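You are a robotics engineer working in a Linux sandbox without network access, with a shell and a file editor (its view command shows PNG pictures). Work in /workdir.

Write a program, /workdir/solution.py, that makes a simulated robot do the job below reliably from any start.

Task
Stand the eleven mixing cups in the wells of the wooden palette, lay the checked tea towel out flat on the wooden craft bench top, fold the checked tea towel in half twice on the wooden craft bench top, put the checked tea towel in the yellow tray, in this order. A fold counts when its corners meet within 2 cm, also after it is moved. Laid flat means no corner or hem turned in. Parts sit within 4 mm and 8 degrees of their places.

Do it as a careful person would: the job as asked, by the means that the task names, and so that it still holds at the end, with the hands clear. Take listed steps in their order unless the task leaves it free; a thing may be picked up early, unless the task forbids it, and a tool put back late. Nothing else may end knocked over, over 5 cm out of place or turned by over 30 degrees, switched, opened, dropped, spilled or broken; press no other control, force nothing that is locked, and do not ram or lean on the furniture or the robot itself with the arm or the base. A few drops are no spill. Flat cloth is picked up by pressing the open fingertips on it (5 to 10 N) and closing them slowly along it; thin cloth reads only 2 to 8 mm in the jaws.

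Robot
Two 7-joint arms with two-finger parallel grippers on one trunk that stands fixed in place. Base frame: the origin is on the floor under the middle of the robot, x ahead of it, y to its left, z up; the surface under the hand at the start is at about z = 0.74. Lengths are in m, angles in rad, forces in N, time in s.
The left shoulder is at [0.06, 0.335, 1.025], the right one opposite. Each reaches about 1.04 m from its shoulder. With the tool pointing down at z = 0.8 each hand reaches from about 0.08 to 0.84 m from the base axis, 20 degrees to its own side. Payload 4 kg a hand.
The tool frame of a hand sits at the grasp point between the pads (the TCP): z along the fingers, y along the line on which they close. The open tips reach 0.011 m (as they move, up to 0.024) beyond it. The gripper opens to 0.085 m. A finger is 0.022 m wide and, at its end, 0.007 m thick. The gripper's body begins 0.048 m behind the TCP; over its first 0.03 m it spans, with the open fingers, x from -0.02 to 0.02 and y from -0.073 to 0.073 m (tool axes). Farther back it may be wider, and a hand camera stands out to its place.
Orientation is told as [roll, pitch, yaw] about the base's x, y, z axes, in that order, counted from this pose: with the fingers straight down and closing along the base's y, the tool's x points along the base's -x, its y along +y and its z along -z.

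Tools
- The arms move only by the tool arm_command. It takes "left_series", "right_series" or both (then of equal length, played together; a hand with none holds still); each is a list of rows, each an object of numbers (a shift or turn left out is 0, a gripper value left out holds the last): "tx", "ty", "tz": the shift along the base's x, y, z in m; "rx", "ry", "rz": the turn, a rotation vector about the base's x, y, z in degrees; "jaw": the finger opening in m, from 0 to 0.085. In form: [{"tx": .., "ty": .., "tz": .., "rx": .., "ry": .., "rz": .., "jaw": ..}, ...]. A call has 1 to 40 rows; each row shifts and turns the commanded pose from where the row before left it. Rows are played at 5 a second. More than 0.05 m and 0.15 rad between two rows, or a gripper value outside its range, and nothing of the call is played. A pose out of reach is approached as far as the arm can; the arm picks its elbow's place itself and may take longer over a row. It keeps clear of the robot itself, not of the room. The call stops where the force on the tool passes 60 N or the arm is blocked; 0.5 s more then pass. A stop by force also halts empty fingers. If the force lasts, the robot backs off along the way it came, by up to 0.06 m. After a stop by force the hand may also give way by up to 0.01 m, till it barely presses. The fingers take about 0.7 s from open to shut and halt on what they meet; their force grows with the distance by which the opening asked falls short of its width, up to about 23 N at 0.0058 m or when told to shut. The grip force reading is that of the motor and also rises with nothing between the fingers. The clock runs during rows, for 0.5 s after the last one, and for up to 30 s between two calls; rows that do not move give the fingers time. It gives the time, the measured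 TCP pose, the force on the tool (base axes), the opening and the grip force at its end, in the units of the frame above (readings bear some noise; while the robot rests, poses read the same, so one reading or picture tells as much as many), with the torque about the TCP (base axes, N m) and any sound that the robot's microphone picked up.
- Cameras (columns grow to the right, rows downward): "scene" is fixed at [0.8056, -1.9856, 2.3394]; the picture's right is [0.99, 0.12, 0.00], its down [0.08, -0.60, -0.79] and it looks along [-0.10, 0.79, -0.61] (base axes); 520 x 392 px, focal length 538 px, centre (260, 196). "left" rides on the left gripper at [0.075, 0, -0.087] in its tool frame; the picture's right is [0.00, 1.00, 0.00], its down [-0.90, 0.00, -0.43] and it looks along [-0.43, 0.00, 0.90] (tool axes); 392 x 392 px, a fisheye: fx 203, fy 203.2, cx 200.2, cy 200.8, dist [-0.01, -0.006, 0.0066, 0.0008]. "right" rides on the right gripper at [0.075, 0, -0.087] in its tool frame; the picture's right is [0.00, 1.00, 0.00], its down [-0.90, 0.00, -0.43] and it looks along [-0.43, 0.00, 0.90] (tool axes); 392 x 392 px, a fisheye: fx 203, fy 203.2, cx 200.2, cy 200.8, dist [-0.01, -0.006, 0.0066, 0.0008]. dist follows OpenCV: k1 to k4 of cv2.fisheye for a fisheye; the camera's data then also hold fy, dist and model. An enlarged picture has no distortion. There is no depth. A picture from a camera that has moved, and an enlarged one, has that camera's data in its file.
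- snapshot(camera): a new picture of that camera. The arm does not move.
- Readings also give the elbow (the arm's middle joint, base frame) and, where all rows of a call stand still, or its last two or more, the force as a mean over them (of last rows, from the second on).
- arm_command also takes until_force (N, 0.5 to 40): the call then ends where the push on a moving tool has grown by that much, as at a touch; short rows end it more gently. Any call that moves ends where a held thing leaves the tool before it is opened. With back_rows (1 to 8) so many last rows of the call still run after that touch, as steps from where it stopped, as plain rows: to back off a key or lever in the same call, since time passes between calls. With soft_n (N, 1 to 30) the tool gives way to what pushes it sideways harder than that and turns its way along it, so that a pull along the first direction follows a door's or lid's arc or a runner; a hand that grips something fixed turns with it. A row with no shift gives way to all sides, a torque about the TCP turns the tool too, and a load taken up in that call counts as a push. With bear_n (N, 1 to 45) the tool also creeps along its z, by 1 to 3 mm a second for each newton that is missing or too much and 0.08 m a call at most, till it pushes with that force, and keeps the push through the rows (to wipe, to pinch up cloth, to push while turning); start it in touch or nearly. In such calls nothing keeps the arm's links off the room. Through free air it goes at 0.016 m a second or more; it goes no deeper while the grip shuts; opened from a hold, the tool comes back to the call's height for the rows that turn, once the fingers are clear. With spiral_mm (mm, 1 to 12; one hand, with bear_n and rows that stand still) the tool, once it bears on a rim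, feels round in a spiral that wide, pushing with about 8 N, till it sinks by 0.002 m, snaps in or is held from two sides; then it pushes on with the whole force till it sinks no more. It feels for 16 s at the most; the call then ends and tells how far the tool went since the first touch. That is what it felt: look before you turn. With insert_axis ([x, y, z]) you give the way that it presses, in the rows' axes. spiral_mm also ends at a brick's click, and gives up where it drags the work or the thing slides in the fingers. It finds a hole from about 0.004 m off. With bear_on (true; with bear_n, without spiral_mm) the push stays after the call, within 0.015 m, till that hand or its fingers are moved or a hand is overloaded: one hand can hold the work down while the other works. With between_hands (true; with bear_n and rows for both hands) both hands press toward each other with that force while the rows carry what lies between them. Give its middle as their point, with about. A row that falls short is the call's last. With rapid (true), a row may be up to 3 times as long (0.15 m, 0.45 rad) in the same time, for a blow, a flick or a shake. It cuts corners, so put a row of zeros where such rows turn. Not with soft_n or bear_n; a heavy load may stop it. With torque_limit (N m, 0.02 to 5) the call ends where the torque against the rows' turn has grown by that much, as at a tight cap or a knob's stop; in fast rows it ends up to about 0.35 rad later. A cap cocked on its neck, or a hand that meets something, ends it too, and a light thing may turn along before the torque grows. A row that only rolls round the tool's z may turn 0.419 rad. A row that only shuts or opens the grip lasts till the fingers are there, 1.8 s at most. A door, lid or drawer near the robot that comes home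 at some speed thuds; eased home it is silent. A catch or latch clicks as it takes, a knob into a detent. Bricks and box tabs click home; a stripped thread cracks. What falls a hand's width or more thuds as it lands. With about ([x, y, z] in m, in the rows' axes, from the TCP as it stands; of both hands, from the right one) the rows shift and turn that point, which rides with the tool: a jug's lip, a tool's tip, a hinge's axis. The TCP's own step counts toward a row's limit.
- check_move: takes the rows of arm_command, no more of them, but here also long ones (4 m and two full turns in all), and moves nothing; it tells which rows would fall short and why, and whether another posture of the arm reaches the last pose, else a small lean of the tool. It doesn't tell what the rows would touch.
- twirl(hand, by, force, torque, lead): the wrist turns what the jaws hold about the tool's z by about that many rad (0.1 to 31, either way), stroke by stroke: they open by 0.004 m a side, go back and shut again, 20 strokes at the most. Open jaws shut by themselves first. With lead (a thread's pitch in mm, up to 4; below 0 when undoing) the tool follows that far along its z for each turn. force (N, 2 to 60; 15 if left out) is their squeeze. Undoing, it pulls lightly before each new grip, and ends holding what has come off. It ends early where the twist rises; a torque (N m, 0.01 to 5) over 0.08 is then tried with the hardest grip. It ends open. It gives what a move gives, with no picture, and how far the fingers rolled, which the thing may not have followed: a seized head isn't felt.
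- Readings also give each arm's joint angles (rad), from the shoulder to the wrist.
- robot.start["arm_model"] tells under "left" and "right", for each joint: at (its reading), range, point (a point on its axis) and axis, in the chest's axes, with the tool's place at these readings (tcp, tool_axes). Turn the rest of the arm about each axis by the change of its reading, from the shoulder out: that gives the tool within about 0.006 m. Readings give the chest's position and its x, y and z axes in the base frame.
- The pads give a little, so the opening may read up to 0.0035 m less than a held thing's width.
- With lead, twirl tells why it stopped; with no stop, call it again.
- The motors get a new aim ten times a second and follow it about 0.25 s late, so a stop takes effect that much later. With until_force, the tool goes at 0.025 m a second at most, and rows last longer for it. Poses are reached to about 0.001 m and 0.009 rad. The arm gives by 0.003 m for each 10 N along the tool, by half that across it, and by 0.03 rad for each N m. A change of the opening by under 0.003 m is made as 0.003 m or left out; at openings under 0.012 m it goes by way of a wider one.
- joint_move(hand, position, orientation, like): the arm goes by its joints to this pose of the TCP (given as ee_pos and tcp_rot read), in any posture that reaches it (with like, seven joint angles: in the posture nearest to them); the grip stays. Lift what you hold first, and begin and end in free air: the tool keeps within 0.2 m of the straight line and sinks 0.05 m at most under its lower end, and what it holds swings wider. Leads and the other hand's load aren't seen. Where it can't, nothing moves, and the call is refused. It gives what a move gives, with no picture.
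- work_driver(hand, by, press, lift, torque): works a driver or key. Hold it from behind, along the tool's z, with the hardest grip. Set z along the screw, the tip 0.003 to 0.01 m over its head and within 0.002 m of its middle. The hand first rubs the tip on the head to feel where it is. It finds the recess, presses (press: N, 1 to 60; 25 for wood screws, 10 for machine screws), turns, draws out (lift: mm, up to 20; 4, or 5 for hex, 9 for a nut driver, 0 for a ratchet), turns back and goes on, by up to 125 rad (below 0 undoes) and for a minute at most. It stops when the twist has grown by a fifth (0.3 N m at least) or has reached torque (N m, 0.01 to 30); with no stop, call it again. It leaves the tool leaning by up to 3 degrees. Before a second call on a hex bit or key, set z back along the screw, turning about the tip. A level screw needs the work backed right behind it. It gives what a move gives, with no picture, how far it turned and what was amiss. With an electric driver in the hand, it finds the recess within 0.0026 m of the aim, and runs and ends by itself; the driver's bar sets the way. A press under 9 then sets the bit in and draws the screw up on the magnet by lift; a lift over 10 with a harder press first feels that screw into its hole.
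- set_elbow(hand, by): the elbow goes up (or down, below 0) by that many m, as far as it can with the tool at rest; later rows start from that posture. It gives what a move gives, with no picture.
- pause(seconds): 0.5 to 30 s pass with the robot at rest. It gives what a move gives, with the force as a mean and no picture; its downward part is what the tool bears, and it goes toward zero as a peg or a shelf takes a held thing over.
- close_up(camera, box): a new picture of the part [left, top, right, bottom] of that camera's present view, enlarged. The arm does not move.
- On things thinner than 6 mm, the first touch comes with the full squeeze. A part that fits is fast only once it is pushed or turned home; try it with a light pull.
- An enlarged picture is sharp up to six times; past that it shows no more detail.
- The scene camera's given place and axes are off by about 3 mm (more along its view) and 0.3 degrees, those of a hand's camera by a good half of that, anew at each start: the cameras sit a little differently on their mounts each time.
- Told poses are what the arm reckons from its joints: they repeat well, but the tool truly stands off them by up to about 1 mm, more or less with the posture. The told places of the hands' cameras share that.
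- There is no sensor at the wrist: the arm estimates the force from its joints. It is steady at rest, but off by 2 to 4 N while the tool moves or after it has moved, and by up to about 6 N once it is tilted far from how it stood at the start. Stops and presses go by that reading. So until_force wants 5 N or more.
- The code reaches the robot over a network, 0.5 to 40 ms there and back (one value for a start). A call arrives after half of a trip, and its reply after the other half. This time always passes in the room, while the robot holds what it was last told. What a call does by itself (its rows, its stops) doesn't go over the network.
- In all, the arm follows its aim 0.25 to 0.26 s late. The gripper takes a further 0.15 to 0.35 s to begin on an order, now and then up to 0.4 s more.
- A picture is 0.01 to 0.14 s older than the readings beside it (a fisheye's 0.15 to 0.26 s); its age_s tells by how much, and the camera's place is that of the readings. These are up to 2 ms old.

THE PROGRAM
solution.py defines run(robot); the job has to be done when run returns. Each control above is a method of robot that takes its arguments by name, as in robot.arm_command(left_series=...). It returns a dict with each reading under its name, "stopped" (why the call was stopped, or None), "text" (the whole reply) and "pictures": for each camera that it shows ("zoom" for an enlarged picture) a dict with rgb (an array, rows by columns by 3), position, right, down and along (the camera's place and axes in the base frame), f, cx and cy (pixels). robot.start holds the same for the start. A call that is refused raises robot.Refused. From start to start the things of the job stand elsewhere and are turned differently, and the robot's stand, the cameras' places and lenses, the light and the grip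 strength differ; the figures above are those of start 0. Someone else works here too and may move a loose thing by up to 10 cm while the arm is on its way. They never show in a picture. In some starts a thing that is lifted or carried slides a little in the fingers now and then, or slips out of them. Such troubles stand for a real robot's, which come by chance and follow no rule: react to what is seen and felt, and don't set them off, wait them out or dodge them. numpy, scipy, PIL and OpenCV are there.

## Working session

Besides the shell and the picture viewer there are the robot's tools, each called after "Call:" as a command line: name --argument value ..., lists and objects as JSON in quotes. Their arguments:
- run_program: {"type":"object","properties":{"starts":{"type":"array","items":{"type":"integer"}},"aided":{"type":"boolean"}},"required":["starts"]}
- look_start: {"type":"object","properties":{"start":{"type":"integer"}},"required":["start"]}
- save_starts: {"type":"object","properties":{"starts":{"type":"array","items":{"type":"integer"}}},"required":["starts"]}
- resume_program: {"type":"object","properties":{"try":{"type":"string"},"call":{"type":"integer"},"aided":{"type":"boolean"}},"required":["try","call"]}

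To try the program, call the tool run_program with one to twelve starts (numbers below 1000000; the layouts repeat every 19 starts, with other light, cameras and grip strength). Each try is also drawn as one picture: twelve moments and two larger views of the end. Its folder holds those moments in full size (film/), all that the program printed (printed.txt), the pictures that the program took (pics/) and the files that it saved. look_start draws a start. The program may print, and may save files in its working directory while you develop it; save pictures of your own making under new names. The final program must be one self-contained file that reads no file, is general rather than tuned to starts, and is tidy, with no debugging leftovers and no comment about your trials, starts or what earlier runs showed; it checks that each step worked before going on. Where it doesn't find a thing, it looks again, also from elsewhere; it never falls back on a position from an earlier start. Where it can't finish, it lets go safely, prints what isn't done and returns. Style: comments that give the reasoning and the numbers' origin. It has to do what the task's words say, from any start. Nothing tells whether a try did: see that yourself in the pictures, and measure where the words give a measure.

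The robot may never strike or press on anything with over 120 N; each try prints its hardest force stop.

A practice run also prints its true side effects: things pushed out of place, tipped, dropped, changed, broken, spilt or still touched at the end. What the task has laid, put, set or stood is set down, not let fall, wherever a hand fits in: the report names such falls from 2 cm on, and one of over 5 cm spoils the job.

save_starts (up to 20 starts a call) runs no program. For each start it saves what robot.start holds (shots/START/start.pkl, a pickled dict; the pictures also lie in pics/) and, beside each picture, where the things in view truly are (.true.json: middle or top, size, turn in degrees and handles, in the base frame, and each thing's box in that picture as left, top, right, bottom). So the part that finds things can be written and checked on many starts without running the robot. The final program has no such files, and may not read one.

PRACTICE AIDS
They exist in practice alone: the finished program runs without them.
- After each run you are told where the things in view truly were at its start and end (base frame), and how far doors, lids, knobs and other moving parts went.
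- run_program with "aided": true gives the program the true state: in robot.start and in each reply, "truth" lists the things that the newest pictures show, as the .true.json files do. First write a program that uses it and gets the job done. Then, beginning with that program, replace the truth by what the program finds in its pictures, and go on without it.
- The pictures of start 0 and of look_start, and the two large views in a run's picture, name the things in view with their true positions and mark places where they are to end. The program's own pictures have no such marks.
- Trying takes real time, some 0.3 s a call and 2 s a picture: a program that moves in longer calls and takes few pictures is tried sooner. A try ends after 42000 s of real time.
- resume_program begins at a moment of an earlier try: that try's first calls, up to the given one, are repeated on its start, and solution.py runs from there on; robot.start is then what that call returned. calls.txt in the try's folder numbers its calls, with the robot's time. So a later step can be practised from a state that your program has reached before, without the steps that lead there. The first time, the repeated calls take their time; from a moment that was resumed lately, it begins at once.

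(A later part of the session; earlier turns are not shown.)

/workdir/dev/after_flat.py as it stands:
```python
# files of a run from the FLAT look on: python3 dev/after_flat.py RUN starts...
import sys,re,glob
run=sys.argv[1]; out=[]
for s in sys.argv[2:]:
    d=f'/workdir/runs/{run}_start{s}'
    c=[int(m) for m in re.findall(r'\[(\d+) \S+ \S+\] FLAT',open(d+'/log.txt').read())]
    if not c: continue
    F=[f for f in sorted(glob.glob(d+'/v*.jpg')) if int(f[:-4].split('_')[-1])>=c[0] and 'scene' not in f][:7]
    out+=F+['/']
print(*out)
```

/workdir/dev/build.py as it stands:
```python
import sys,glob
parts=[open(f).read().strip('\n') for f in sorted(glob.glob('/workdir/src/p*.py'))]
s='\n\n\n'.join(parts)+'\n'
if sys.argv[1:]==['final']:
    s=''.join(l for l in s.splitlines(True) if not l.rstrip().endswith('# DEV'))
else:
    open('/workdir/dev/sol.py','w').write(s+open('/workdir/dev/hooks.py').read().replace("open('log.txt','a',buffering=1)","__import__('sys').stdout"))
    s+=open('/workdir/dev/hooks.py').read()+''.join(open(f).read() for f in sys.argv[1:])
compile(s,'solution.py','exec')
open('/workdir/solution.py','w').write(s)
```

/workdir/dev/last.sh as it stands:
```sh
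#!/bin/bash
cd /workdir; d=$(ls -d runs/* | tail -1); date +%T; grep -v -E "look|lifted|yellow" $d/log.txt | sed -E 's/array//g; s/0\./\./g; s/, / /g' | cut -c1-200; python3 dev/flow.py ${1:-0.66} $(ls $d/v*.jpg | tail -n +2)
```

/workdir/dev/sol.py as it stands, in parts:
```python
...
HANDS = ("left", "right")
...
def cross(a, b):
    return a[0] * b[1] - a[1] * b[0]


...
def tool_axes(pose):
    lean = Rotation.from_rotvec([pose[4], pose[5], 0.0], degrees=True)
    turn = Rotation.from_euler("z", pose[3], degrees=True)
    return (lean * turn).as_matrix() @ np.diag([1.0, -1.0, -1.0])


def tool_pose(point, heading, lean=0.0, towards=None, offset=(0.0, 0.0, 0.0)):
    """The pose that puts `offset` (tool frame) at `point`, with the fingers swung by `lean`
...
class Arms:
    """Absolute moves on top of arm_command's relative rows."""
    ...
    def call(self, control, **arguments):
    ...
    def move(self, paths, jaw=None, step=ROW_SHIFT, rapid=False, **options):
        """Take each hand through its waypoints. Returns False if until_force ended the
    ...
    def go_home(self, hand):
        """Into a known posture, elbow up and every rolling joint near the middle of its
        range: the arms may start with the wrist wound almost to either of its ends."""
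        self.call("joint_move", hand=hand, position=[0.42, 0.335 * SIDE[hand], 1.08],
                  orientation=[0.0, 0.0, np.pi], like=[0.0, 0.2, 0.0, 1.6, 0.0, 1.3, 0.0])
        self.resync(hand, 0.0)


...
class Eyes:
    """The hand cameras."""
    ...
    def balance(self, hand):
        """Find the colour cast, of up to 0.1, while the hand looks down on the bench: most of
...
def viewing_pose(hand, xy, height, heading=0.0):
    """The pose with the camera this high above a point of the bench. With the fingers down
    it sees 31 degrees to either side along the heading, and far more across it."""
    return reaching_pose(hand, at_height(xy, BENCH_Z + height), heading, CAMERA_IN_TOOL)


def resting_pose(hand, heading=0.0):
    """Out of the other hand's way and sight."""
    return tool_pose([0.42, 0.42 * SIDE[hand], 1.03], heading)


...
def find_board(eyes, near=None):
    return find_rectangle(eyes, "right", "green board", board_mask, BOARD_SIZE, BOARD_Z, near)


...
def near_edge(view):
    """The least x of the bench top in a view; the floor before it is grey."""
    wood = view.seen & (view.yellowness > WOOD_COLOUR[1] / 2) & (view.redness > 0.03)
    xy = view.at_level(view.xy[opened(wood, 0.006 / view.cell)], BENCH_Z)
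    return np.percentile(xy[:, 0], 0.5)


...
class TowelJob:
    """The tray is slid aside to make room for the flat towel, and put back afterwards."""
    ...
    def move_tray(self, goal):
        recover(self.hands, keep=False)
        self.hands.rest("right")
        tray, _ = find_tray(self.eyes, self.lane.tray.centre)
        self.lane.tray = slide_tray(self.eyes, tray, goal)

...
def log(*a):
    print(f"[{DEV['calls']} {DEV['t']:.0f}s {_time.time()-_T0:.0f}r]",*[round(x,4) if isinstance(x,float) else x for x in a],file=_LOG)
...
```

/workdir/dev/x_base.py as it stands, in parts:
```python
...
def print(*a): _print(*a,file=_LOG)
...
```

Call:
run_program --starts '[0,19,38,57]' --aided true

```text
start 0: the program ran to its end; ended at 92 s after 47 calls; force stops 0; side effects: none; picture: runs/017_start0/film.png
truly, at the start (base frame, m): mixing cup middle [0.408, -0.211, 0.764], turned -147.0 degrees; mixing cup middle [0.354, -0.295, 0.756], turned 93.0 degrees; mixing cup middle [0.403, -0.363, 0.764], turned 1.0 degrees; mixing cup middle [0.418, -0.429, 0.764], turned -90.0 degrees; mixing cup middle [0.587, -0.161, 0.756], turned -178.0 degrees; mixing cup middle [0.474, -0.33, 0.764], turned -90.0 degrees; mixing cup middle [0.478, -0.422, 0.764], turned 21.0 degrees; mixing cup middle [0.483, -0.229, 0.764], turned 86.0 degrees; mixing cup middle [0.53, -0.297, 0.764], turned -90.0 degrees; mixing cup middle [0.53, -0.363, 0.764], turned -90.0 degrees; mixing cup middle [0.53, -0.429, 0.764], turned -90.0 degrees; checked tea towel middle [0.595, -0.036, 0.759], its own corners [[0.561, -0.076, 0.741], [0.527, 0.037, 0.741], [0.594, 0.078, 0.742], [0.683, -0.137, 0.741]], 30% lying open; wooden craft bench top top [0.745,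 -0.005, 0.74], turned -90.0 degrees; towel tray top [0.608, 0.261, 0.744], turned -85.0 degrees; cup board middle [0.56, -0.33, 0.748], turned -90.0 degrees; wooden palette middle [0.65, -0.33, 0.758], turned -90.0 degrees
truly, at the end (base frame, m): mixing cup middle [0.408, -0.211, 0.764], turned -147.0 degrees; mixing cup middle [0.354, -0.295, 0.756], turned 93.0 degrees; mixing cup middle [0.403, -0.363, 0.764], turned 1.0 degrees; mixing cup middle [0.418, -0.429, 0.764], turned -90.0 degrees; mixing cup middle [0.587, -0.161, 0.756], turned -178.0 degrees; mixing cup middle [0.474, -0.33, 0.764], turned -90.0 degrees; mixing cup middle [0.478, -0.422, 0.764], turned 21.0 degrees; mixing cup middle [0.483, -0.229, 0.764], turned 86.0 degrees; mixing cup middle [0.53, -0.297, 0.764], turned -90.0 degrees; mixing cup middle [0.53, -0.363, 0.764], turned -90.0 degrees; mixing cup middle [0.53, -0.429, 0.764], turned -90.0 degrees; checked tea towel middle [0.595, -0.036, 0.759], its own corners [[0.561, -0.076, 0.741], [0.527, 0.037, 0.741], [0.594, 0.078, 0.742], [0.683, -0.137, 0.741]], 30% lying open; wooden craft bench top top [0.745, -0.005, 0.74], turned -90.0 degrees; towel tray top [0.608, 0.261, 0.744], turned -85.0 degrees; yellow tray middle [0.608, 0.261, 0.752], turned -85.0 degrees; cup board middle [0.56, -0.33, 0.748], turned -90.0 degrees

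start 19: the program ran to its end; ended at 61 s after 67 calls; force stops 0; side effects: none; picture: runs/017_start19/film.png
truly, at the start (base frame, m): mixing cup middle [0.408, -0.211, 0.764], turned -147.0 degrees; mixing cup middle [0.354, -0.295, 0.756], turned 93.0 degrees; mixing cup middle [0.403, -0.363, 0.764], turned 1.0 degrees; mixing cup middle [0.418, -0.429, 0.764], turned -90.0 degrees; mixing cup middle [0.587, -0.161, 0.756], turned -178.0 degrees; mixing cup middle [0.474, -0.33, 0.764], turned -90.0 degrees; mixing cup middle [0.478, -0.422, 0.764], turned 21.0 degrees; mixing cup middle [0.483, -0.229, 0.764], turned 86.0 degrees; mixing cup middle [0.53, -0.297, 0.764], turned -90.0 degrees; mixing cup middle [0.53, -0.363, 0.764], turned -90.0 degrees; mixing cup middle [0.53, -0.429, 0.764], turned -90.0 degrees; checked tea towel middle [0.595, -0.036, 0.759], its own corners [[0.561, -0.076, 0.741], [0.527, 0.037, 0.741], [0.594, 0.078, 0.742], [0.683, -0.137, 0.741]], 30% lying open; wooden craft bench top top [0.745, -0.005, 0.74], turned -90.0 degrees; towel tray top [0.608, 0.261, 0.744], turned -85.0 degrees; cup board middle [0.56, -0.33, 0.748], turned -90.0 degrees; yellow tray middle [0.608, 0.261, 0.752], turned -85.0 degrees
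truly, at the end (base frame, m): mixing cup middle [0.408, -0.211, 0.764], turned -147.0 degrees; mixing cup middle [0.354, -0.295, 0.756], turned 93.0 degrees; mixing cup middle [0.403, -0.363, 0.764], turned 1.0 degrees; mixing cup middle [0.418, -0.429, 0.764], turned -90.0 degrees; mixing cup middle [0.587, -0.161, 0.756], turned -178.0 degrees; mixing cup middle [0.474, -0.33, 0.764], turned -90.0 degrees; mixing cup middle [0.478, -0.422, 0.764], turned 21.0 degrees; mixing cup middle [0.483, -0.229, 0.764], turned 86.0 degrees; mixing cup middle [0.53, -0.297, 0.764], turned -90.0 degrees; mixing cup middle [0.53, -0.363, 0.764], turned -90.0 degrees; mixing cup middle [0.53, -0.429, 0.764], turned -90.0 degrees; checked tea towel middle [0.595, -0.036, 0.759], its own corners [[0.561, -0.076, 0.741], [0.527, 0.037, 0.741], [0.594, 0.078, 0.742], [0.683, -0.137, 0.741]], 30% lying open; wooden craft bench top top [0.745, -0.005, 0.74], turned -90.0 degrees; towel tray top [0.608, 0.261, 0.744], turned -85.0 degrees; wooden palette middle [0.65, -0.33, 0.758], turned -90.0 degrees; cup board middle [0.56, -0.33, 0.748], turned -90.0 degrees

start 38: the program ran to its end; ended at 60 s after 65 calls; force stops 0; side effects: none; picture: runs/017_start38/film.png
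truly, at the start (base frame, m): mixing cup middle [0.408, -0.211, 0.764], turned -147.0 degrees; mixing cup middle [0.354, -0.295, 0.756], turned 93.0 degrees; mixing cup middle [0.403, -0.363, 0.764], turned 1.0 degrees; mixing cup middle [0.418, -0.429, 0.764], turned -90.0 degrees; mixing cup middle [0.587, -0.161, 0.756], turned -178.0 degrees; mixing cup middle [0.474, -0.33, 0.764], turned -90.0 degrees; mixing cup middle [0.478, -0.422, 0.764], turned 21.0 degrees; mixing cup middle [0.483, -0.229, 0.764], turned 86.0 degrees; mixing cup middle [0.53, -0.297, 0.764], turned -90.0 degrees; mixing cup middle [0.53, -0.363, 0.764], turned -90.0 degrees; mixing cup middle [0.53, -0.429, 0.764], turned -90.0 degrees; checked tea towel middle [0.595, -0.036, 0.759], its own corners [[0.561, -0.076, 0.741], [0.527, 0.037, 0.741], [0.594, 0.078, 0.742], [0.683, -0.137, 0.741]], 30% lying open; wooden craft bench top top [0.745, -0.005, 0.74], turned -90.0 degrees; towel tray top [0.608, 0.261, 0.744], turned -85.0 degrees; yellow tray middle [0.608, 0.261, 0.752], turned -85.0 degrees; cup board middle [0.56, -0.33, 0.748], turned -90.0 degrees
truly, at the end (base frame, m): mixing cup middle [0.408, -0.211, 0.764], turned -147.0 degrees; mixing cup middle [0.354, -0.295, 0.756], turned 93.0 degrees; mixing cup middle [0.403, -0.363, 0.764], turned 1.0 degrees; mixing cup middle [0.418, -0.429, 0.764], turned -90.0 degrees; mixing cup middle [0.587, -0.161, 0.756], turned -178.0 degrees; mixing cup middle [0.474, -0.33, 0.764], turned -90.0 degrees; mixing cup middle [0.478, -0.422, 0.764], turned 21.0 degrees; mixing cup middle [0.483, -0.229, 0.764], turned 86.0 degrees; mixing cup middle [0.53, -0.297, 0.764], turned -90.0 degrees; mixing cup middle [0.53, -0.363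, 0.764], turned -90.0 degrees; mixing cup middle [0.53, -0.429, 0.764], turned -90.0 degrees; checked tea towel middle [0.595, -0.036, 0.759], its own corners [[0.561, -0.076, 0.741], [0.527, 0.037, 0.741], [0.594, 0.078, 0.742], [0.683, -0.137, 0.741]], 30% lying open; wooden craft bench top top [0.745, -0.005, 0.74], turned -90.0 degrees; towel tray top [0.608, 0.261, 0.744], turned -85.0 degrees; yellow tray middle [0.608, 0.261, 0.752], turned -85.0 degrees; cup board middle [0.56, -0.33, 0.748], turned -90.0 degrees

start 57: the program ran to its end; ended at 55 s after 59 calls; force stops 0; side effects: none; picture: runs/017_start57/film.png
truly, at the start (base frame, m): mixing cup middle [0.408, -0.211, 0.764], turned -147.0 degrees; mixing cup middle [0.354, -0.295, 0.756], turned 93.0 degrees; mixing cup middle [0.403, -0.363, 0.764], turned 1.0 degrees; mixing cup middle [0.418, -0.429, 0.764], turned -90.0 degrees; mixing cup middle [0.587, -0.161, 0.756], turned -178.0 degrees; mixing cup middle [0.474, -0.33, 0.764], turned -90.0 degrees; mixing cup middle [0.478, -0.422, 0.764], turned 21.0 degrees; mixing cup middle [0.483, -0.229, 0.764], turned 86.0 degrees; mixing cup middle [0.53, -0.297, 0.764], turned -90.0 degrees; mixing cup middle [0.53, -0.363, 0.764], turned -90.0 degrees; mixing cup middle [0.53, -0.429, 0.764], turned -90.0 degrees; checked tea towel middle [0.595, -0.036, 0.759], its own corners [[0.561, -0.076, 0.741], [0.527, 0.037, 0.741], [0.594, 0.078, 0.742], [0.683, -0.137, 0.741]], 30% lying open; wooden craft bench top top [0.745, -0.005, 0.74], turned -90.0 degrees; towel tray top [0.608, 0.261, 0.744], turned -85.0 degrees; cup board middle [0.56, -0.33, 0.748], turned -90.0 degrees; wooden palette middle [0.65, -0.33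, 0.758], turned -90.0 degrees
truly, at the end (base frame, m): mixing cup middle [0.408, -0.211, 0.764], turned -147.0 degrees; mixing cup middle [0.354, -0.295, 0.756], turned 93.0 degrees; mixing cup middle [0.403, -0.363, 0.764], turned 1.0 degrees; mixing cup middle [0.418, -0.429, 0.764], turned -90.0 degrees; mixing cup middle [0.587, -0.161, 0.756], turned -178.0 degrees; mixing cup middle [0.474, -0.33, 0.764], turned -90.0 degrees; mixing cup middle [0.478, -0.422, 0.764], turned 21.0 degrees; mixing cup middle [0.483, -0.229, 0.764], turned 86.0 degrees; mixing cup middle [0.53, -0.297, 0.764], turned -90.0 degrees; mixing cup middle [0.53, -0.363, 0.764], turned -90.0 degrees; mixing cup middle [0.53, -0.429, 0.764], turned -90.0 degrees; checked tea towel middle [0.595, -0.036, 0.759], its own corners [[0.561, -0.076, 0.741], [0.527, 0.037, 0.741], [0.594, 0.078, 0.742], [0.683, -0.137, 0.741]], 30% lying open; wooden craft bench top top [0.745, -0.005, 0.74], turned -90.0 degrees; towel tray top [0.608, 0.261, 0.744], turned -85.0 degrees; yellow tray middle [0.608, 0.261, 0.752], turned -85.0 degrees; cup board middle [0.56, -0.33, 0.748], turned -90.0 degrees
```

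```bash
cd /workdir && sed -e 's/^\[[^]]*\] //' -e 's/  */ /g' runs/017_start0/log.txt | cut -c1-170; python3 - <<'E'
import re
for s in (19,38,57):
    print('==',s); out=''
    for l in open(f'/workdir/runs/017_start{s}/log.txt'):
        b=l.split('] ',1)[1].strip()
        if 'check ' in b and not b.startswith('!!'):
            p=b.split(); 
            if p[1:3]==['0.14','25']: out+='\n'+p[0]+':'
            out+=f" | {p[1]}/{p[2]} {p[4][0]}{p[5][1]}{p[6][0]} {float(p[7]):.3f}"
        elif b.startswith('at'): out+=' F'+','.join(re.findall(r'F (\d+)',b))
        elif not b.startswith('!! check'): out+=' '+b[:90]
        else: out+=' <'+b[-45:]+'>'
    print(out)
E
```

```text
home l elbow [0.11 0.34 1.44] nominal [0.11 0.33 1.44] q [-0.1 0.1 -0.1 1.6 0. 1.4 0. ] F 3
[0.42, 0.335, 1.05] 0 l elbow [0.12 0.34 1.44] nominal [0.12 0.34 1.44] q [-0. 0.1 0. 1.7 -0. 1.3 0. ] F 3
[0.42, 0.335, 1.05] -45 l elbow [0.12 0.34 1.44] nominal [0.12 0.33 1.44] q [-0.1 0.1 -0.1 1.7 0. 1.3 0.8] F 2
[0.42, 0.335, 1.05] -90 l elbow [0.12 0.34 1.44] nominal [0.12 0.34 1.44] q [-0.1 0.1 -0.1 1.7 0. 1.3 1.6] F 3
[0.42, 0.335, 1.05] -90 l elbow [0.12 0.34 1.44] nominal [0.12 0.34 1.44] q [-0.1 0.1 -0.1 1.7 0. 1.3 1.6] F 3
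[0.42, 0.335, 1.05] -135 l elbow [0.12 0.35 1.44] nominal [0.12 0.33 1.44] q [-0.2 0.1 -0.2 1.7 0. 1.3 2.3] F 3
[0.42, 0.335, 1.05] -90 l elbow [0.12 0.34 1.44] nominal [0.12 0.33 1.44] q [-0.1 0.1 -0.1 1.7 0. 1.3 1.6] F 2
[0.42, 0.335, 1.05] 0 l elbow [0.12 0.34 1.44] nominal [0.12 0.34 1.44] q [-0. 0.1 0. 1.7 -0. 1.3 0. ] F 2
[0.42, 0.335, 1.05] 0 l elbow [0.12 0.34 1.44] nominal [0.12 0.34 1.44] q [-0. 0.1 0. 1.7 -0. 1.3 0. ] F 2
[0.42, 0.335, 1.05] 45 l elbow [0.12 0.33 1.44] nominal [0.12 0.34 1.44] q [ 0. 0.1 0.1 1.7 -0. 1.3 -0.8] F 2
[0.42, 0.335, 1.05] 90 l elbow [0.12 0.33 1.44] nominal [0.12 0.34 1.44] q [ 0.1 0.1 0.1 1.7 -0. 1.3 -1.5] F 3
[0.42, 0.335, 1.05] 135 l elbow [0.12 0.33 1.44] nominal [0.12 0.34 1.44] q [ 0.2 0.1 0.2 1.7 -0. 1.3 -2.3] F 4
[0.42, 0.335, 1.05] 0 l elbow [0.12 0.34 1.44] nominal [0.12 0.33 1.44] q [-0. 0.1 0. 1.7 0. 1.3 0. ] F 2
[0.55, 0.3, 1.03] 0 l elbow [0.24 0.32 1.4 ] nominal [0.24 0.32 1.4 ] q [ 0.1 0.5 -0. 1.3 0. 1.4 -0.1] F 2
[0.55, 0.3, 1.03] -45 l elbow [0.24 0.34 1.4 ] nominal [0.24 0.32 1.4 ] q [-0.1 0.5 -0.2 1.3 0.1 1.4 0.7] F 2
[0.55, 0.3, 1.03] -90 l elbow [0.25 0.36 1.4 ] nominal [0.24 0.32 1.4 ] q [-0.2 0.5 -0.3 1.3 0.2 1.4 1.4] F 2
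[0.55, 0.3, 1.03] -90 l elbow [0.25 0.36 1.4 ] nominal [0.24 0.32 1.4 ] q [-0.2 0.5 -0.3 1.3 0.2 1.4 1.4] F 2
[0.55, 0.3, 1.03] -135 l elbow [0.25 0.39 1.39] nominal [0.25 0.32 1.4 ] q [-0.3 0.5 -0.5 1.3 0.3 1.4 2.1] F 3
[0.55, 0.3, 1.03] -90 l elbow [0.25 0.36 1.4 ] nominal [0.24 0.32 1.4 ] q [-0.2 0.5 -0.3 1.3 0.2 1.4 1.4] F 3
[0.55, 0.3, 1.03] 0 l elbow [0.24 0.33 1.4 ] nominal [0.24 0.32 1.4 ] q [ 0.1 0.5 -0. 1.3 -0. 1.4 -0.1] F 4
[0.55, 0.3, 1.03] 0 l elbow [0.24 0.33 1.4 ] nominal [0.24 0.32 1.4 ] q [ 0.1 0.5 -0. 1.3 -0. 1.4 -0.1] F 4
[0.55, 0.3, 1.03] 45 l elbow [0.24 0.31 1.4 ] nominal [0.24 0.32 1.4 ] q [ 0.2 0.4 0.2 1.3 -0.1 1.4 -0.8] F 2
[0.55, 0.3, 1.03] 90 l elbow [0.24 0.29 1.4 ] nominal [0.24 0.32 1.4 ] q [ 0.3 0.5 0.3 1.3 -0.1 1.4 -1.5] F 2
[0.55, 0.3, 1.03] 135 l elbow [0.24 0.27 1.4 ] nominal [0.24 0.32 1.4 ] q [ 0.4 0.5 0.5 1.3 -0.2 1.4 -2.2] F 2
[0.55, 0.3, 1.03] 0 l elbow [0.24 0.33 1.4 ] nominal [0.24 0.32 1.4 ] q [ 0.1 0.4 -0. 1.3 0. 1.4 -0.1] F 2
[0.45, 0.1, 0.9] 0 l elbow [0.25 0.25 1.39] nominal [0.23 0.23 1.39] q [ 0.4 0.5 -0.1 1.7 0.1 0.9 -0.6] F 2
[0.45, 0.1, 0.9] -45 l elbow [0.26 0.27 1.39] nominal [0.23 0.23 1.39] q [ 0.3 0.5 -0.3 1.7 0.2 1. 0.1] F 2
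[0.45, 0.1, 0.9] -90 l elbow [0.28 0.3 1.38] nominal [0.23 0.23 1.39] q [ 0.2 0.6 -0.5 1.7 0.3 1. 0.7] F 3
[0.45, 0.1, 0.9] -90 l elbow [0.28 0.3 1.38] nominal [0.23 0.23 1.39] q [ 0.2 0.6 -0.5 1.7 0.3 1. 0.7] F 2
[0.45, 0.1, 0.9] -135 l elbow [0.3 0.32 1.37] nominal [0.23 0.23 1.4 ] q [ 0.1 0.6 -0.7 1.7 0.5 1. 1.4] F 2
[0.45, 0.1, 0.9] -90 l elbow [0.28 0.3 1.38] nominal [0.23 0.23 1.39] q [ 0.2 0.6 -0.5 1.7 0.3 1. 0.7] F 3
[0.45, 0.1, 0.9] 0 l elbow [0.24 0.25 1.4 ] nominal [0.23 0.23 1.4 ] q [ 0.4 0.5 -0.1 1.7 0.1 0.9 -0.6] F 3
[0.45, 0.1, 0.9] 0 l elbow [0.24 0.25 1.4 ] nominal [0.23 0.23 1.39] q [ 0.5 0.5 -0.1 1.7 0.1 0.9 -0.6] F 3
[0.45, 0.1, 0.9] 45 l elbow [0.23 0.22 1.4 ] nominal [0.23 0.23 1.39] q [ 0.6 0.5 0.1 1.7 -0.1 0.9 -1.3] F 3
[0.45, 0.1, 0.9] 90 l elbow [0.22 0.2 1.39] nominal [0.23 0.23 1.4 ] q [ 0.7 0.5 0.3 1.7 -0.2 0.9 -2. ] F 2
[0.45, 0.1, 0.9] 135 l elbow [0.2 0.17 1.39] nominal [0.23 0.23 1.39] q [ 0.8 0.5 0.5 1.7 -0.3 1. -2.6] F 3
[0.45, 0.1, 0.9] 0 l elbow [0.24 0.25 1.4 ] nominal [0.23 0.23 1.39] q [ 0.4 0.5 -0.1 1.7 0.1 0.9 -0.6] F 3
before l elbow [0.15 0.34 1.44] nominal [0.15 0.33 1.44] q [-0.1 0.2 -0.2 1.7 0.1 1.3 1.4] F 2
 !! set_elbow left hand out of reach, approached as far as the arm can: row 1
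t: 90.5
left_ee_pos: [0.4508, 0.2994, 1.0307]
left_tcp_rot: [-0.001, -0.005, 1.571]
left_wrist_force: [1.2, 1.9, 0.1]
left_ft_torque: [-0.26, 0.14, 0.08]
left_gripper_width: 0.0853
left_gripper_force: 0.1
left_joint angles: [-0.093, 0.23, -0.215, 1.651, 0.056, 1.264, 1.436]
left_elbow: [0.1539, 0.34
raised l elbow [0.15 0.34 1.44] nominal [0.15 0.33 1.44] q [-0.1 0.2 -0.2 1.7 0.1 1.3 1.4] F 2
shifted l elbow [0.2 0.35 1.42] nominal [0.2 0.32 1.42] q [-0.1 0.3 -0.2 1.5 0.1 1.3 1.4] F 2
shifted l elbow [0.15 0.34 1.44] nominal [0.15 0.33 1.44] q [-0.1 0.2 -0.2 1.7 0.1 1.3 1.4] F 2
every row is in reach
== 19

90: | 0.14/25 TTT 0.064 F3,0 | 0.14/20 TTT 0.041 F2,1 | 0.1/35 TTT 0.070 F2,3 | 0.1/30 TTT 0.047 F2,1 | 0.085/30 TTT 0.032 F2,1
45: | 0.14/25 TTT 0.064 F2,2 | 0.14/20 TTT 0.041 F2,2 | 0.1/35 TTF 0.070 | 0.1/30 TTT 0.047 F2,2 | 0.085/30 TTT 0.032 F2,2
0: | 0.14/25 TFT 0.064 | 0.14/20 TFT 0.041 | 0.1/35 TFT 0.070 | 0.1/30 TFT 0.047 | 0.085/30 TFT 0.032
90: | 0.14/25 TTT 0.064 F1,1 | 0.14/20 TTT 0.041 F4,1 | 0.1/35 TTT 0.070 F3,0 | 0.1/30 TTT 0.047 F2,2 | 0.085/30 TTT 0.032 F2,1
135: | 0.14/25 TTT 0.064 F1,1 | 0.14/20 TTT 0.041 F2,3 | 0.1/35 TTT 0.070 F1,1 | 0.1/30 TTT 0.047 F2,1 | 0.085/30 TTT 0.032 F2,2
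180: | 0.14/25 TTT 0.064 F1,3 | 0.14/20 TTT 0.041 F3,3 | 0.1/35 TTF 0.070 | 0.1/30 TTT 0.047 F3,1 | 0.085/30 TTT 0.032 F2,2
== 38

90: | 0.14/25 TTT 0.064 F1,4 | 0.14/20 TTT 0.041 F1,3 | 0.1/35 TTT 0.070 F1,5 | 0.1/30 TTT 0.047 F2,3 | 0.085/30 TTT 0.032 F2,4
45: | 0.14/25 TTT 0.064 F2,4 | 0.14/20 TTT 0.041 F0,2 | 0.1/35 TTT 0.070 F1,4 | 0.1/30 TTT 0.047 F1,3 | 0.085/30 TTT 0.032 F2,3
0: | 0.14/25 TFT 0.064 | 0.14/20 TTT 0.041 F1,3 | 0.1/35 TFT 0.070 | 0.1/30 TFT 0.047 | 0.085/30 TFT 0.032
90: | 0.14/25 TTT 0.064 F1,4 | 0.14/20 TTT 0.041 F2,3 | 0.1/35 TTT 0.070 F1,4 | 0.1/30 TTT 0.047 F2,2 | 0.085/30 TTT 0.032 F1,3
135: | 0.14/25 TTT 0.064 F1,2 | 0.14/20 TTT 0.041 F1,2 | 0.1/35 TTT 0.070 F2,3 | 0.1/30 TTT 0.047 F1,3 | 0.085/30 TTT 0.032 F2,4
180: | 0.14/25 TTF 0.064 | 0.14/20 TTF 0.041 | 0.1/35 TTF 0.070 | 0.1/30 TTF 0.047 | 0.085/30 TTF 0.032
== 57

90: | 0.14/25 TTT 0.064 F3,1 | 0.14/20 TTT 0.041 F2,2 | 0.1/35 TTT 0.070 F3,3 | 0.1/30 TTT 0.047 F3,1 | 0.085/30 TTT 0.032 F2,2
45: | 0.14/25 TTT 0.064 F3,1 | 0.14/20 TTT 0.041 F2,1 | 0.1/35 TTT 0.070 F3,2 | 0.1/30 TTT 0.047 F1,3 | 0.085/30 TTT 0.032 F2,1
0: | 0.14/25 TFT -0.000 | 0.14/20 TTT -0.003 | 0.1/35 TFT 0.003 | 0.1/30 TFT 0.000 | 0.085/30 TFT 0.000
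90: | 0.14/25 TTT 0.064 F3,2 | 0.14/20 TTT 0.041 F3,3 | 0.1/35 TTT 0.070 F3,3 | 0.1/30 TTT 0.047 F2,2 | 0.085/30 TTT 0.032 F2,2
135: | 0.14/25 TTF 0.064 | 0.14/20 TTF 0.041 | 0.1/35 TTF 0.070 | 0.1/30 TTF 0.047 | 0.085/30 TTF 0.032
180: | 0.14/25 TTF 0.064 | 0.14/20 TTF 0.041 | 0.1/35 TTF 0.070 | 0.1/30 TTF 0.047 | 0.085/30 TTF 0.032
```

```bash
cd /workdir; ls runs/016_start452/film runs/016_start311/film; for s in 452 331 372 311 472; do echo $s $(grep "!! arm_command.*blocked" runs/016_start$s/log.txt | sed -E 's/^\[([0-9]+) ([0-9]+)s.*row ([0-9]+).*/\1@\2:r\3/' | tr '\n' ' '); done; python3 - <<'E'
import cv2,glob,numpy as np
F=sorted(glob.glob('/workdir/runs/016_start452/film/*')); ims=[cv2.imread(f) for f in (F[7],F[8],F[-1])]
print([i.shape for i in ims])
h,w=ims[0].shape[:2]
cv2.imwrite('/workdir/view/m.jpg',np.hstack([cv2.resize(cv2.resize(i,(w,h))[int(.15*h):int(.65*h),int(.18*w):int(.55*w)],(500,500),interpolation=cv2.INTER_CUBIC) for i in ims]))
E
```

```text
runs/016_start311/film:
00_0s.png
01_39s.png
02_62s.png
03_97s.png
04_139s.png
05_175s.png
06_244s.png
07_309s.png
08_432s.png
09_605s.png
10_675s.png
11_789s.png

runs/016_start452/film:
00_0s.png
01_30s.png
02_65s.png
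03_87s.png
04_112s.png
05_159s.png
06_197s.png
07_275s.png
08_341s.png
09_432s.png
10_606s.png
11_639s.png
452 291@341:r5 292@343:r1 308@369:r2 322@388:r2 355@451:r7 356@453:r1 357@454:r2 358@455:r1 359@456:r1 360@458:r1 361@459:r2 362@460:r2 363@462:r1 364@463:r1 365@465:r1 366@466:r1 367@468:r2 368@470:r2 369@471:r2 370@472:r1 371@474:r1 372@476:r1 373@477:r1 374@478:r1 375@480:r1 376@481:r1 377@482:r1 378@483:r1 394@514:r2 395@515:r1 400@525:r3 416@556:r2 417@556:r1
331 257@289:r5 258@291:r1 259@292:r1 260@293:r1 261@294:r1 271@300:r2
372 287@339:r5 288@341:r1
311 555@769:r9 556@771:r1 557@772:r2 558@773:r2 559@774:r2 560@776:r2 561@777:r1 562@778:r1 563@780:r1 564@782:r1 565@783:r1 566@784:r1 567@786:r1
472 357@465:r9 358@466:r2 359@467:r2 360@469:r1 361@471:r1 362@472:r1 363@473:r1 364@475:r1
[(400, 640, 3), (400, 640, 3), (400, 640, 3)]
```

View /workdir/view/m.jpg

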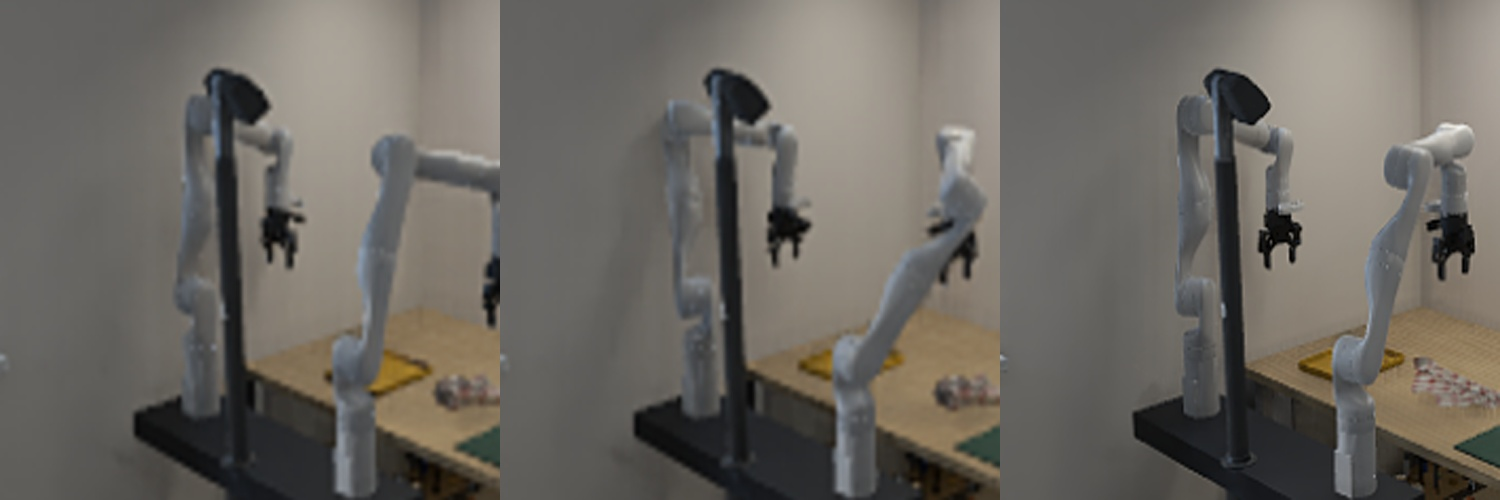

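```bash
cd /workdir && cat > dev/t_elbow.py <<'E'
import sys; sys.path.insert(0,'/workdir/dev')
from sol import *
from kin import AM,CH,Rot
def chain(h,q):
    m=AM[h]; R=np.eye(3); t=np.zeros(3); P=[];A=[]
    for a,p,d in zip(np.array(m['axis']),np.array(m['point']),np.array(q)-m['at']):
        P.append(R@p+t+CH); A.append(R@a); r=Rot.from_rotvec(a*d).as_matrix(); t=t+R@(p-r@p); R=R@r
    return R@m['tcp']+t+CH,R@np.array(m['tool_axes']).T,np.array(P),np.array(A)
def follow(h,q,a,b,n):
    ys=[]
    for pose in np.linspace(a,b,n+1)[1:]:
        for _ in range(6):
            p,R,P,A=chain(h,q); J=np.vstack([np.cross(A,p-P).T,A.T])
            q=q+np.linalg.pinv(J)@np.r_[pose[:3]-p,Rot.from_matrix(tool_axes(pose)@R.T).as_rotvec()]
        ys.append(P[3][1])
    return q,P[3],max(ys)
if __name__=='__main__':
  for n in (5,40):
    h='left'; q=np.array([-0.1,0.1,-0.1,1.6,0,1.4,0]); a=tool_pose([0.42,0.335,1.08],0)
    for b in [a,resting_pose(h),viewing_pose(h,(0.48,0.33),0.43),viewing_pose(h,(0.585,0.16),0.43),tool_pose([0.59,0.05,0.84],4),tool_pose([0.59,0.05,0.777],4),tool_pose([0.59,0.18,0.777],4),viewing_pose(h,(0.585,0.286),0.43),resting_pose(h,-90)]:
        q,e,m=follow(h,q,a,b,n); a=b; print(n,b[:4].round(2),q.round(2),e.round(2))
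  q=np.array([0.1,0.5,0,1.3,0,1.4,-0.1]); print(follow(h,q,tool_pose([0.55,0.3,1.03],0),tool_pose([0.55,0.3,1.03],-135),20))
E
python3 dev/t_elbow.py
```

```text
5 [0.42 0.34 1.08 0.  ] [-0.1   0.12 -0.1   1.62  0.01  1.4   0.  ] [0.11 0.34 1.44]
5 [0.42 0.42 1.03 0.  ] [-0.26  0.17 -0.01  1.72  0.    1.25  0.25] [0.13 0.35 1.44]
5 [0.4  0.33 1.08 0.  ] [-0.1   0.09 -0.1   1.65  0.01  1.41 -0.01] [0.09 0.34 1.44]
5 [0.51 0.16 1.08 0.  ] [ 0.22  0.42 -0.22  1.21  0.09  1.52 -0.43] [0.23 0.3  1.41]
5 [0.59 0.05 0.84 4.  ] [ 0.4   0.88 -0.17  1.18  0.15  1.09 -0.65] [0.36 0.21 1.29]
5 [0.59 0.05 0.78 4.  ] [ 0.41  0.96 -0.16  1.23  0.16  0.96 -0.66] [0.38 0.2  1.27]
5 [0.59 0.18 0.78 4.  ] [ 0.18  0.87 -0.17  1.45  0.18  0.84 -0.48] [0.38 0.28 1.3 ]
5 [0.51 0.29 1.08 0.  ] [-0.08  0.35 -0.26  1.32  0.09  1.48 -0.17] [0.2  0.35 1.42]
5 [  0.42   0.42   1.03 -90.  ] [-0.62  0.2  -0.45  1.71  0.09  1.25  1.72] [0.12 0.38 1.44]
40 [0.42 0.34 1.08 0.  ] [-0.1   0.12 -0.1   1.62  0.01  1.4   0.  ] [0.11 0.34 1.44]
40 [0.42 0.42 1.03 0.  ] [-0.26  0.17 -0.01  1.72  0.    1.25  0.25] [0.13 0.35 1.44]
40 [0.4  0.33 1.08 0.  ] [-0.1   0.09 -0.11  1.65  0.01  1.41 -0.01] [0.09 0.34 1.44]
40 [0.51 0.16 1.08 0.  ] [ 0.23  0.42 -0.21  1.21  0.09  1.51 -0.43] [0.23 0.3  1.41]
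40 [0.59 0.05 0.84 4.  ] [ 0.41  0.88 -0.16  1.18  0.14  1.09 -0.64] [0.36 0.21 1.29]
40 [0.59 0.05 0.78 4.  ] [ 0.41  0.96 -0.15  1.23  0.15  0.96 -0.65] [0.38 0.2  1.27]
40 [0.59 0.18 0.78 4.  ] [ 0.18  0.87 -0.16  1.45  0.17  0.84 -0.47] [0.38 0.28 1.3 ]
40 [0.51 0.29 1.08 0.  ] [-0.06  0.35 -0.24  1.32  0.08  1.48 -0.17] [0.2  0.34 1.42]
40 [  0.42   0.42   1.03 -90.  ] [-0.59  0.2  -0.41  1.71  0.08  1.25  1.73] [0.12 0.38 1.44]
(array([-0.2494,  0.5036, -0.5178,  1.3118,  0.2453,  1.3888,  2.0977]), array([0.2525, 0.3855, 1.3949]), 0.38549947526127254)
```

```bash
cd /workdir && cat > dev/z2.py <<'E'

_dc=dev_call
def dev_call(c,args,r):
    _dc(c,args,r)
    if c in('arm_command','joint_move','set_elbow') and ('left_series' in args or args.get('hand')=='left'):
        log(c,len(args.get('left_series',[])),'rapid' in args,'right_series' in args,np.round(r['left_ee_pos'],2),np.round(r['left_elbow'],2),np.round(r['left_joint angles'],2))
def run(robot):
    eyes=Eyes(Arms(robot)); arms=eyes.arms
    for h in HANDS[::-1]: arms.go_home(h); eyes.balance(h)
    arms.move({"left": resting_pose("left")}, rapid=True)
    board,view=find_board(eyes)
    job=TowelJob(eyes,board,near_edge(view)); job.move_tray(job.tray_aside)
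    for k in range(3):
        for p,hd in(([0.42,0.3,1.03],-90),([0.55,0.1,0.9],-45),([0.5,0.3,1.08],0)):
            if arms.readings['left_elbow'][1]>0.44: arms.call('set_elbow',hand='left',by=0.1)
            arms.move({'left':tool_pose(p,hd)},rapid=k!=1)
E
python3 dev/build.py dev/z2.py
```

```text
(no output)
```

Call:
run_program --starts '[452]' --aided true

```text
start 452: the program ran to its end; ended at 73 s after 49 calls; force stops 0; side effects: towel tray was pushed out of place; picture: runs/018_start452/film.png
truly, at the start (base frame, m): mixing cup middle [0.586, -0.313, 0.756], turned 180.0 degrees; mixing cup middle [0.418, -0.447, 0.764], turned -90.0 degrees; mixing cup middle [0.418, -0.513, 0.764], turned -90.0 degrees; mixing cup middle [0.418, -0.579, 0.764], turned -90.0 degrees; mixing cup middle [0.494, -0.37, 0.764], turned -14.0 degrees; mixing cup middle [0.474, -0.48, 0.764], turned -90.0 degrees; mixing cup middle [0.474, -0.546, 0.764], turned -90.0 degrees; mixing cup middle [0.472, -0.61, 0.764], turned -158.0 degrees; mixing cup middle [0.53, -0.447, 0.764], turned -90.0 degrees; mixing cup middle [0.53, -0.513, 0.764], turned -90.0 degrees; mixing cup middle [0.53, -0.579, 0.764], turned -90.0 degrees; checked tea towel middle [0.652, -0.144, 0.758], its own corners [[0.628, -0.175, 0.741], [0.595, -0.044, 0.741], [0.657, -0.084, 0.742], [0.755, -0.223, 0.741]], 31% lying open; wooden craft bench top top [0.745, -0.155, 0.74], turned -90.0 degrees; towel tray top [0.582, 0.157, 0.744], turned -86.0 degrees; yellow tray middle [0.582, 0.157, 0.752], turned -86.0 degrees; cup board middle [0.56, -0.48, 0.748], turned -90.0 degrees
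truly, at the end (base frame, m): mixing cup middle [0.586, -0.313, 0.756], turned 180.0 degrees; mixing cup middle [0.418, -0.447, 0.764], turned -90.0 degrees; mixing cup middle [0.418, -0.513, 0.764], turned -90.0 degrees; mixing cup middle [0.418, -0.579, 0.764], turned -90.0 degrees; mixing cup middle [0.494, -0.37, 0.764], turned -14.0 degrees; mixing cup middle [0.474, -0.48, 0.764], turned -90.0 degrees; mixing cup middle [0.474, -0.546, 0.764], turned -90.0 degrees; mixing cup middle [0.472, -0.61, 0.764], turned -158.0 degrees; mixing cup middle [0.53, -0.447, 0.764], turned -90.0 degrees; mixing cup middle [0.53, -0.513, 0.764], turned -90.0 degrees; mixing cup middle [0.53, -0.579, 0.764], turned -90.0 degrees; checked tea towel middle [0.652, -0.144, 0.758], its own corners [[0.628, -0.175, 0.741], [0.595, -0.044, 0.741], [0.657, -0.084, 0.742], [0.755, -0.223, 0.741]], 31% lying open; wooden craft bench top top [0.745, -0.155, 0.74], turned -90.0 degrees; towel tray top [0.582, 0.284, 0.744], turned -86.0 degrees; cup board middle [0.56, -0.48, 0.748], turned -90.0 degrees; yellow tray middle [0.582, 0.284, 0.752], turned -86.0 degrees
```

```bash
cd /workdir && grep -v Rectangle runs/018_start452/log.txt | sed -e 's/ [0-9]*s [0-9]*r//' -e 's/  */ /g' | cut -c1-170
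```

```text
[3] cast right [0.0067 0.0544]
[4] joint_move 0 False False [0.42 0.34 1.08] [0.11 0.33 1.44] [ 0.04 0.12 0.06 1.62 -0.01 1.4 0.03]
[6] cast left [0.0364 0.0795]
[7] arm_command 1 True False [0.42 0.42 1.03] [0.13 0.34 1.44] [-0.12 0.18 0.15 1.72 -0.03 1.25 0.29]
[15] arm_command 2 True False [0.4 0.33 1.08] [0.09 0.33 1.44] [0.05 0.08 0.05 1.66 0. 1.4 0. ]
[18] arm_command 3 True False [0.45 0.1 1.08] [0.2 0.28 1.42] [ 0.4 0.35 -0.18 1.31 0.07 1.48 -0.58]
[21] arm_command 1 True False [0.51 0.16 1.08] [0.22 0.29 1.41] [ 0.27 0.42 -0.15 1.21 0.06 1.52 -0.41]
[25] arm_command 1 True False [0.51 0.16 1.08] [0.22 0.29 1.41] [ 0.27 0.42 -0.15 1.21 0.06 1.52 -0.41]
[28] arm_command 3 True False [0.59 0.05 0.85] [0.36 0.2 1.29] [ 0.44 0.87 -0.1 1.16 0.09 1.12 -0.61]
[30] follow tray [-0.0002 0.0014 0.1169]
[31] arm_command 2 False False [0.59 0.05 0.8 ] [0.37 0.19 1.28] [ 0.44 0.94 -0.09 1.21 0.09 1.01 -0.61]
[32] arm_command 1 False False [0.59 0.05 0.78] [0.37 0.19 1.27] [ 0.44 0.96 -0.09 1.22 0.09 0.97 -0.61]
[33] arm_command 3 False False [0.59 0.05 0.78] [0.38 0.19 1.27] [ 0.44 0.96 -0.09 1.22 0.09 0.97 -0.61]
[34] arm_command 7 False False [0.59 0.18 0.78] [0.38 0.26 1.3 ] [ 0.22 0.87 -0.1 1.43 0.1 0.84 -0.43]
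[35] arm_command 1 False False [0.59 0.18 0.78] [0.38 0.26 1.3 ] [ 0.22 0.87 -0.1 1.43 0.1 0.84 -0.43]
[36] arm_command 2 False False [0.59 0.18 0.85] [0.35 0.27 1.33] [ 0.22 0.77 -0.11 1.38 0.09 1. -0.42]
[37] arm_command 3 True False [0.51 0.28 1.08] [0.2 0.34 1.42] [-0.01 0.35 -0.16 1.32 0.06 1.48 -0.15]
[40] arm_command 5 True False [0.42 0.3 1.03] [0.17 0.48 1.4 ] [-0.89 0.47 -1.4 1.72 0.47 1.35 0.97]
[41] !! set_elbow left hand out of reach, approached as far as the arm can: row 1
[41] set_elbow 0 False False [0.42 0.3 1.03] [0.13 0.37 1.44] [-0.4 0.19 -0.57 1.73 0.11 1.25 1.37]
[42] arm_command 3 True False [0.55 0.1 0.9 ] [0.29 0.2 1.35] [ 0.53 0.68 0.17 1.38 -0.12 1.1 0.44]
[43] arm_command 3 True False [0.5 0.3 1.08] [0.19 0.29 1.42] [ 0.35 0.32 0.4 1.38 -0.12 1.47 0.05]
[44] arm_command 11 False False [0.42 0.3 1.03] [0.12 0.32 1.44] [ 0.2 0.15 0.13 1.75 -0.02 1.24 1.51]
[45] arm_command 7 False False [0.55 0.1 0.9 ] [0.29 0.19 1.35] [ 0.57 0.68 0.23 1.38 -0.16 1.11 0.47]
[46] arm_command 7 False False [0.5 0.3 1.08] [0.19 0.28 1.42] [ 0.41 0.32 0.5 1.38 -0.15 1.47 0.08]
[47] arm_command 5 True False [0.42 0.3 1.03] [0.13 0.38 1.44] [-0.48 0.21 -0.69 1.73 0.14 1.25 1.34]
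[48] arm_command 3 True False [0.55 0.1 0.9 ] [0.29 0.2 1.35] [ 0.52 0.67 0.15 1.38 -0.11 1.1 0.43]
[49] arm_command 3 True False [0.5 0.3 1.08] [0.19 0.29 1.42] [ 0.33 0.31 0.38 1.38 -0.12 1.46 0.05]
```

```bash
cd /workdir; for s in 512 513 412 472 432; do sed -n '/== carry/,/in tray/p' runs/016_start$s/log.txt | grep -E "pinched|lifted|TRUE carried" | head -3 | sed -e 's/array//g' -e 's/ [0-9]*s [0-9]*r//' | cut -c1-150; done; python3 dev/flow.py 0.8 $(for s in 512 513; do python3 dev/after_flat.py 016 $s | cut -d' ' -f5-7; done) $(ls runs/016_start513/v*scene*.jpg | head -3 | tail -2)
```

```text
[393] pinched [('left', ([0.5162, 0.0835]), 0.002, ([0.6, 2.8, 9.2]), 0.7666)]
[394]   lifted [0.002]
[395]   TRUE carried [[0.456, -0.014, 0.784], [0.469, -0.005, 0.805], [0.543, -0.049, 0.741], [0.544, -0.048, 0.743]] 0.11 0.983
[456] pinched [('left', ([0.5287, 0.1164]), 0.0124, ([-0.6,  4.4,  9. ]), 0.7678)]
[457]   lifted [0.0121]
[458]   TRUE carried [[0.483, -0.035, 0.794], [0.467, -0.014, 0.78], [0.521, -0.027, 0.741], [0.515, -0.024, 0.743]] 0.09 0.979
[405] pinched [('left', ([0.5217, 0.0081]), 0.0093, ([-2.9,  1. ,  8.5]), 0.7683)]
[406]   lifted [0.0038]
[407]   TRUE carried [[0.474, -0.109, 0.809], [0.5, -0.104, 0.796], [0.49, -0.12, 0.78], [0.484, -0.13, 0.785]] 0.08 0.987
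[422] pinched [('left', ([ 0.5179, -0.0002]), 0.0061, ([1. , 1.8, 9.3]), 0.7688)]
[423]   lifted [0.0035]
[424]   TRUE carried [[0.453, -0.061, 0.79], [0.45, -0.054, 0.79], [0.436, -0.088, 0.796], [0.464, -0.075, 0.808]] 0.09 0.943
[585] pinched [('left', ([0.5236, 0.0105]), 0.0077, ([-0.6,  3.2,  8. ]), 0.7661)]
[586]   lifted [0.0072]
[587]   TRUE carried [[0.433, -0.137, 0.817], [0.469, -0.059, 0.804], [0.459, -0.081, 0.804], [0.458, -0.127, 0.822]] 0.07 0.992
(632, 1521, 3)
```

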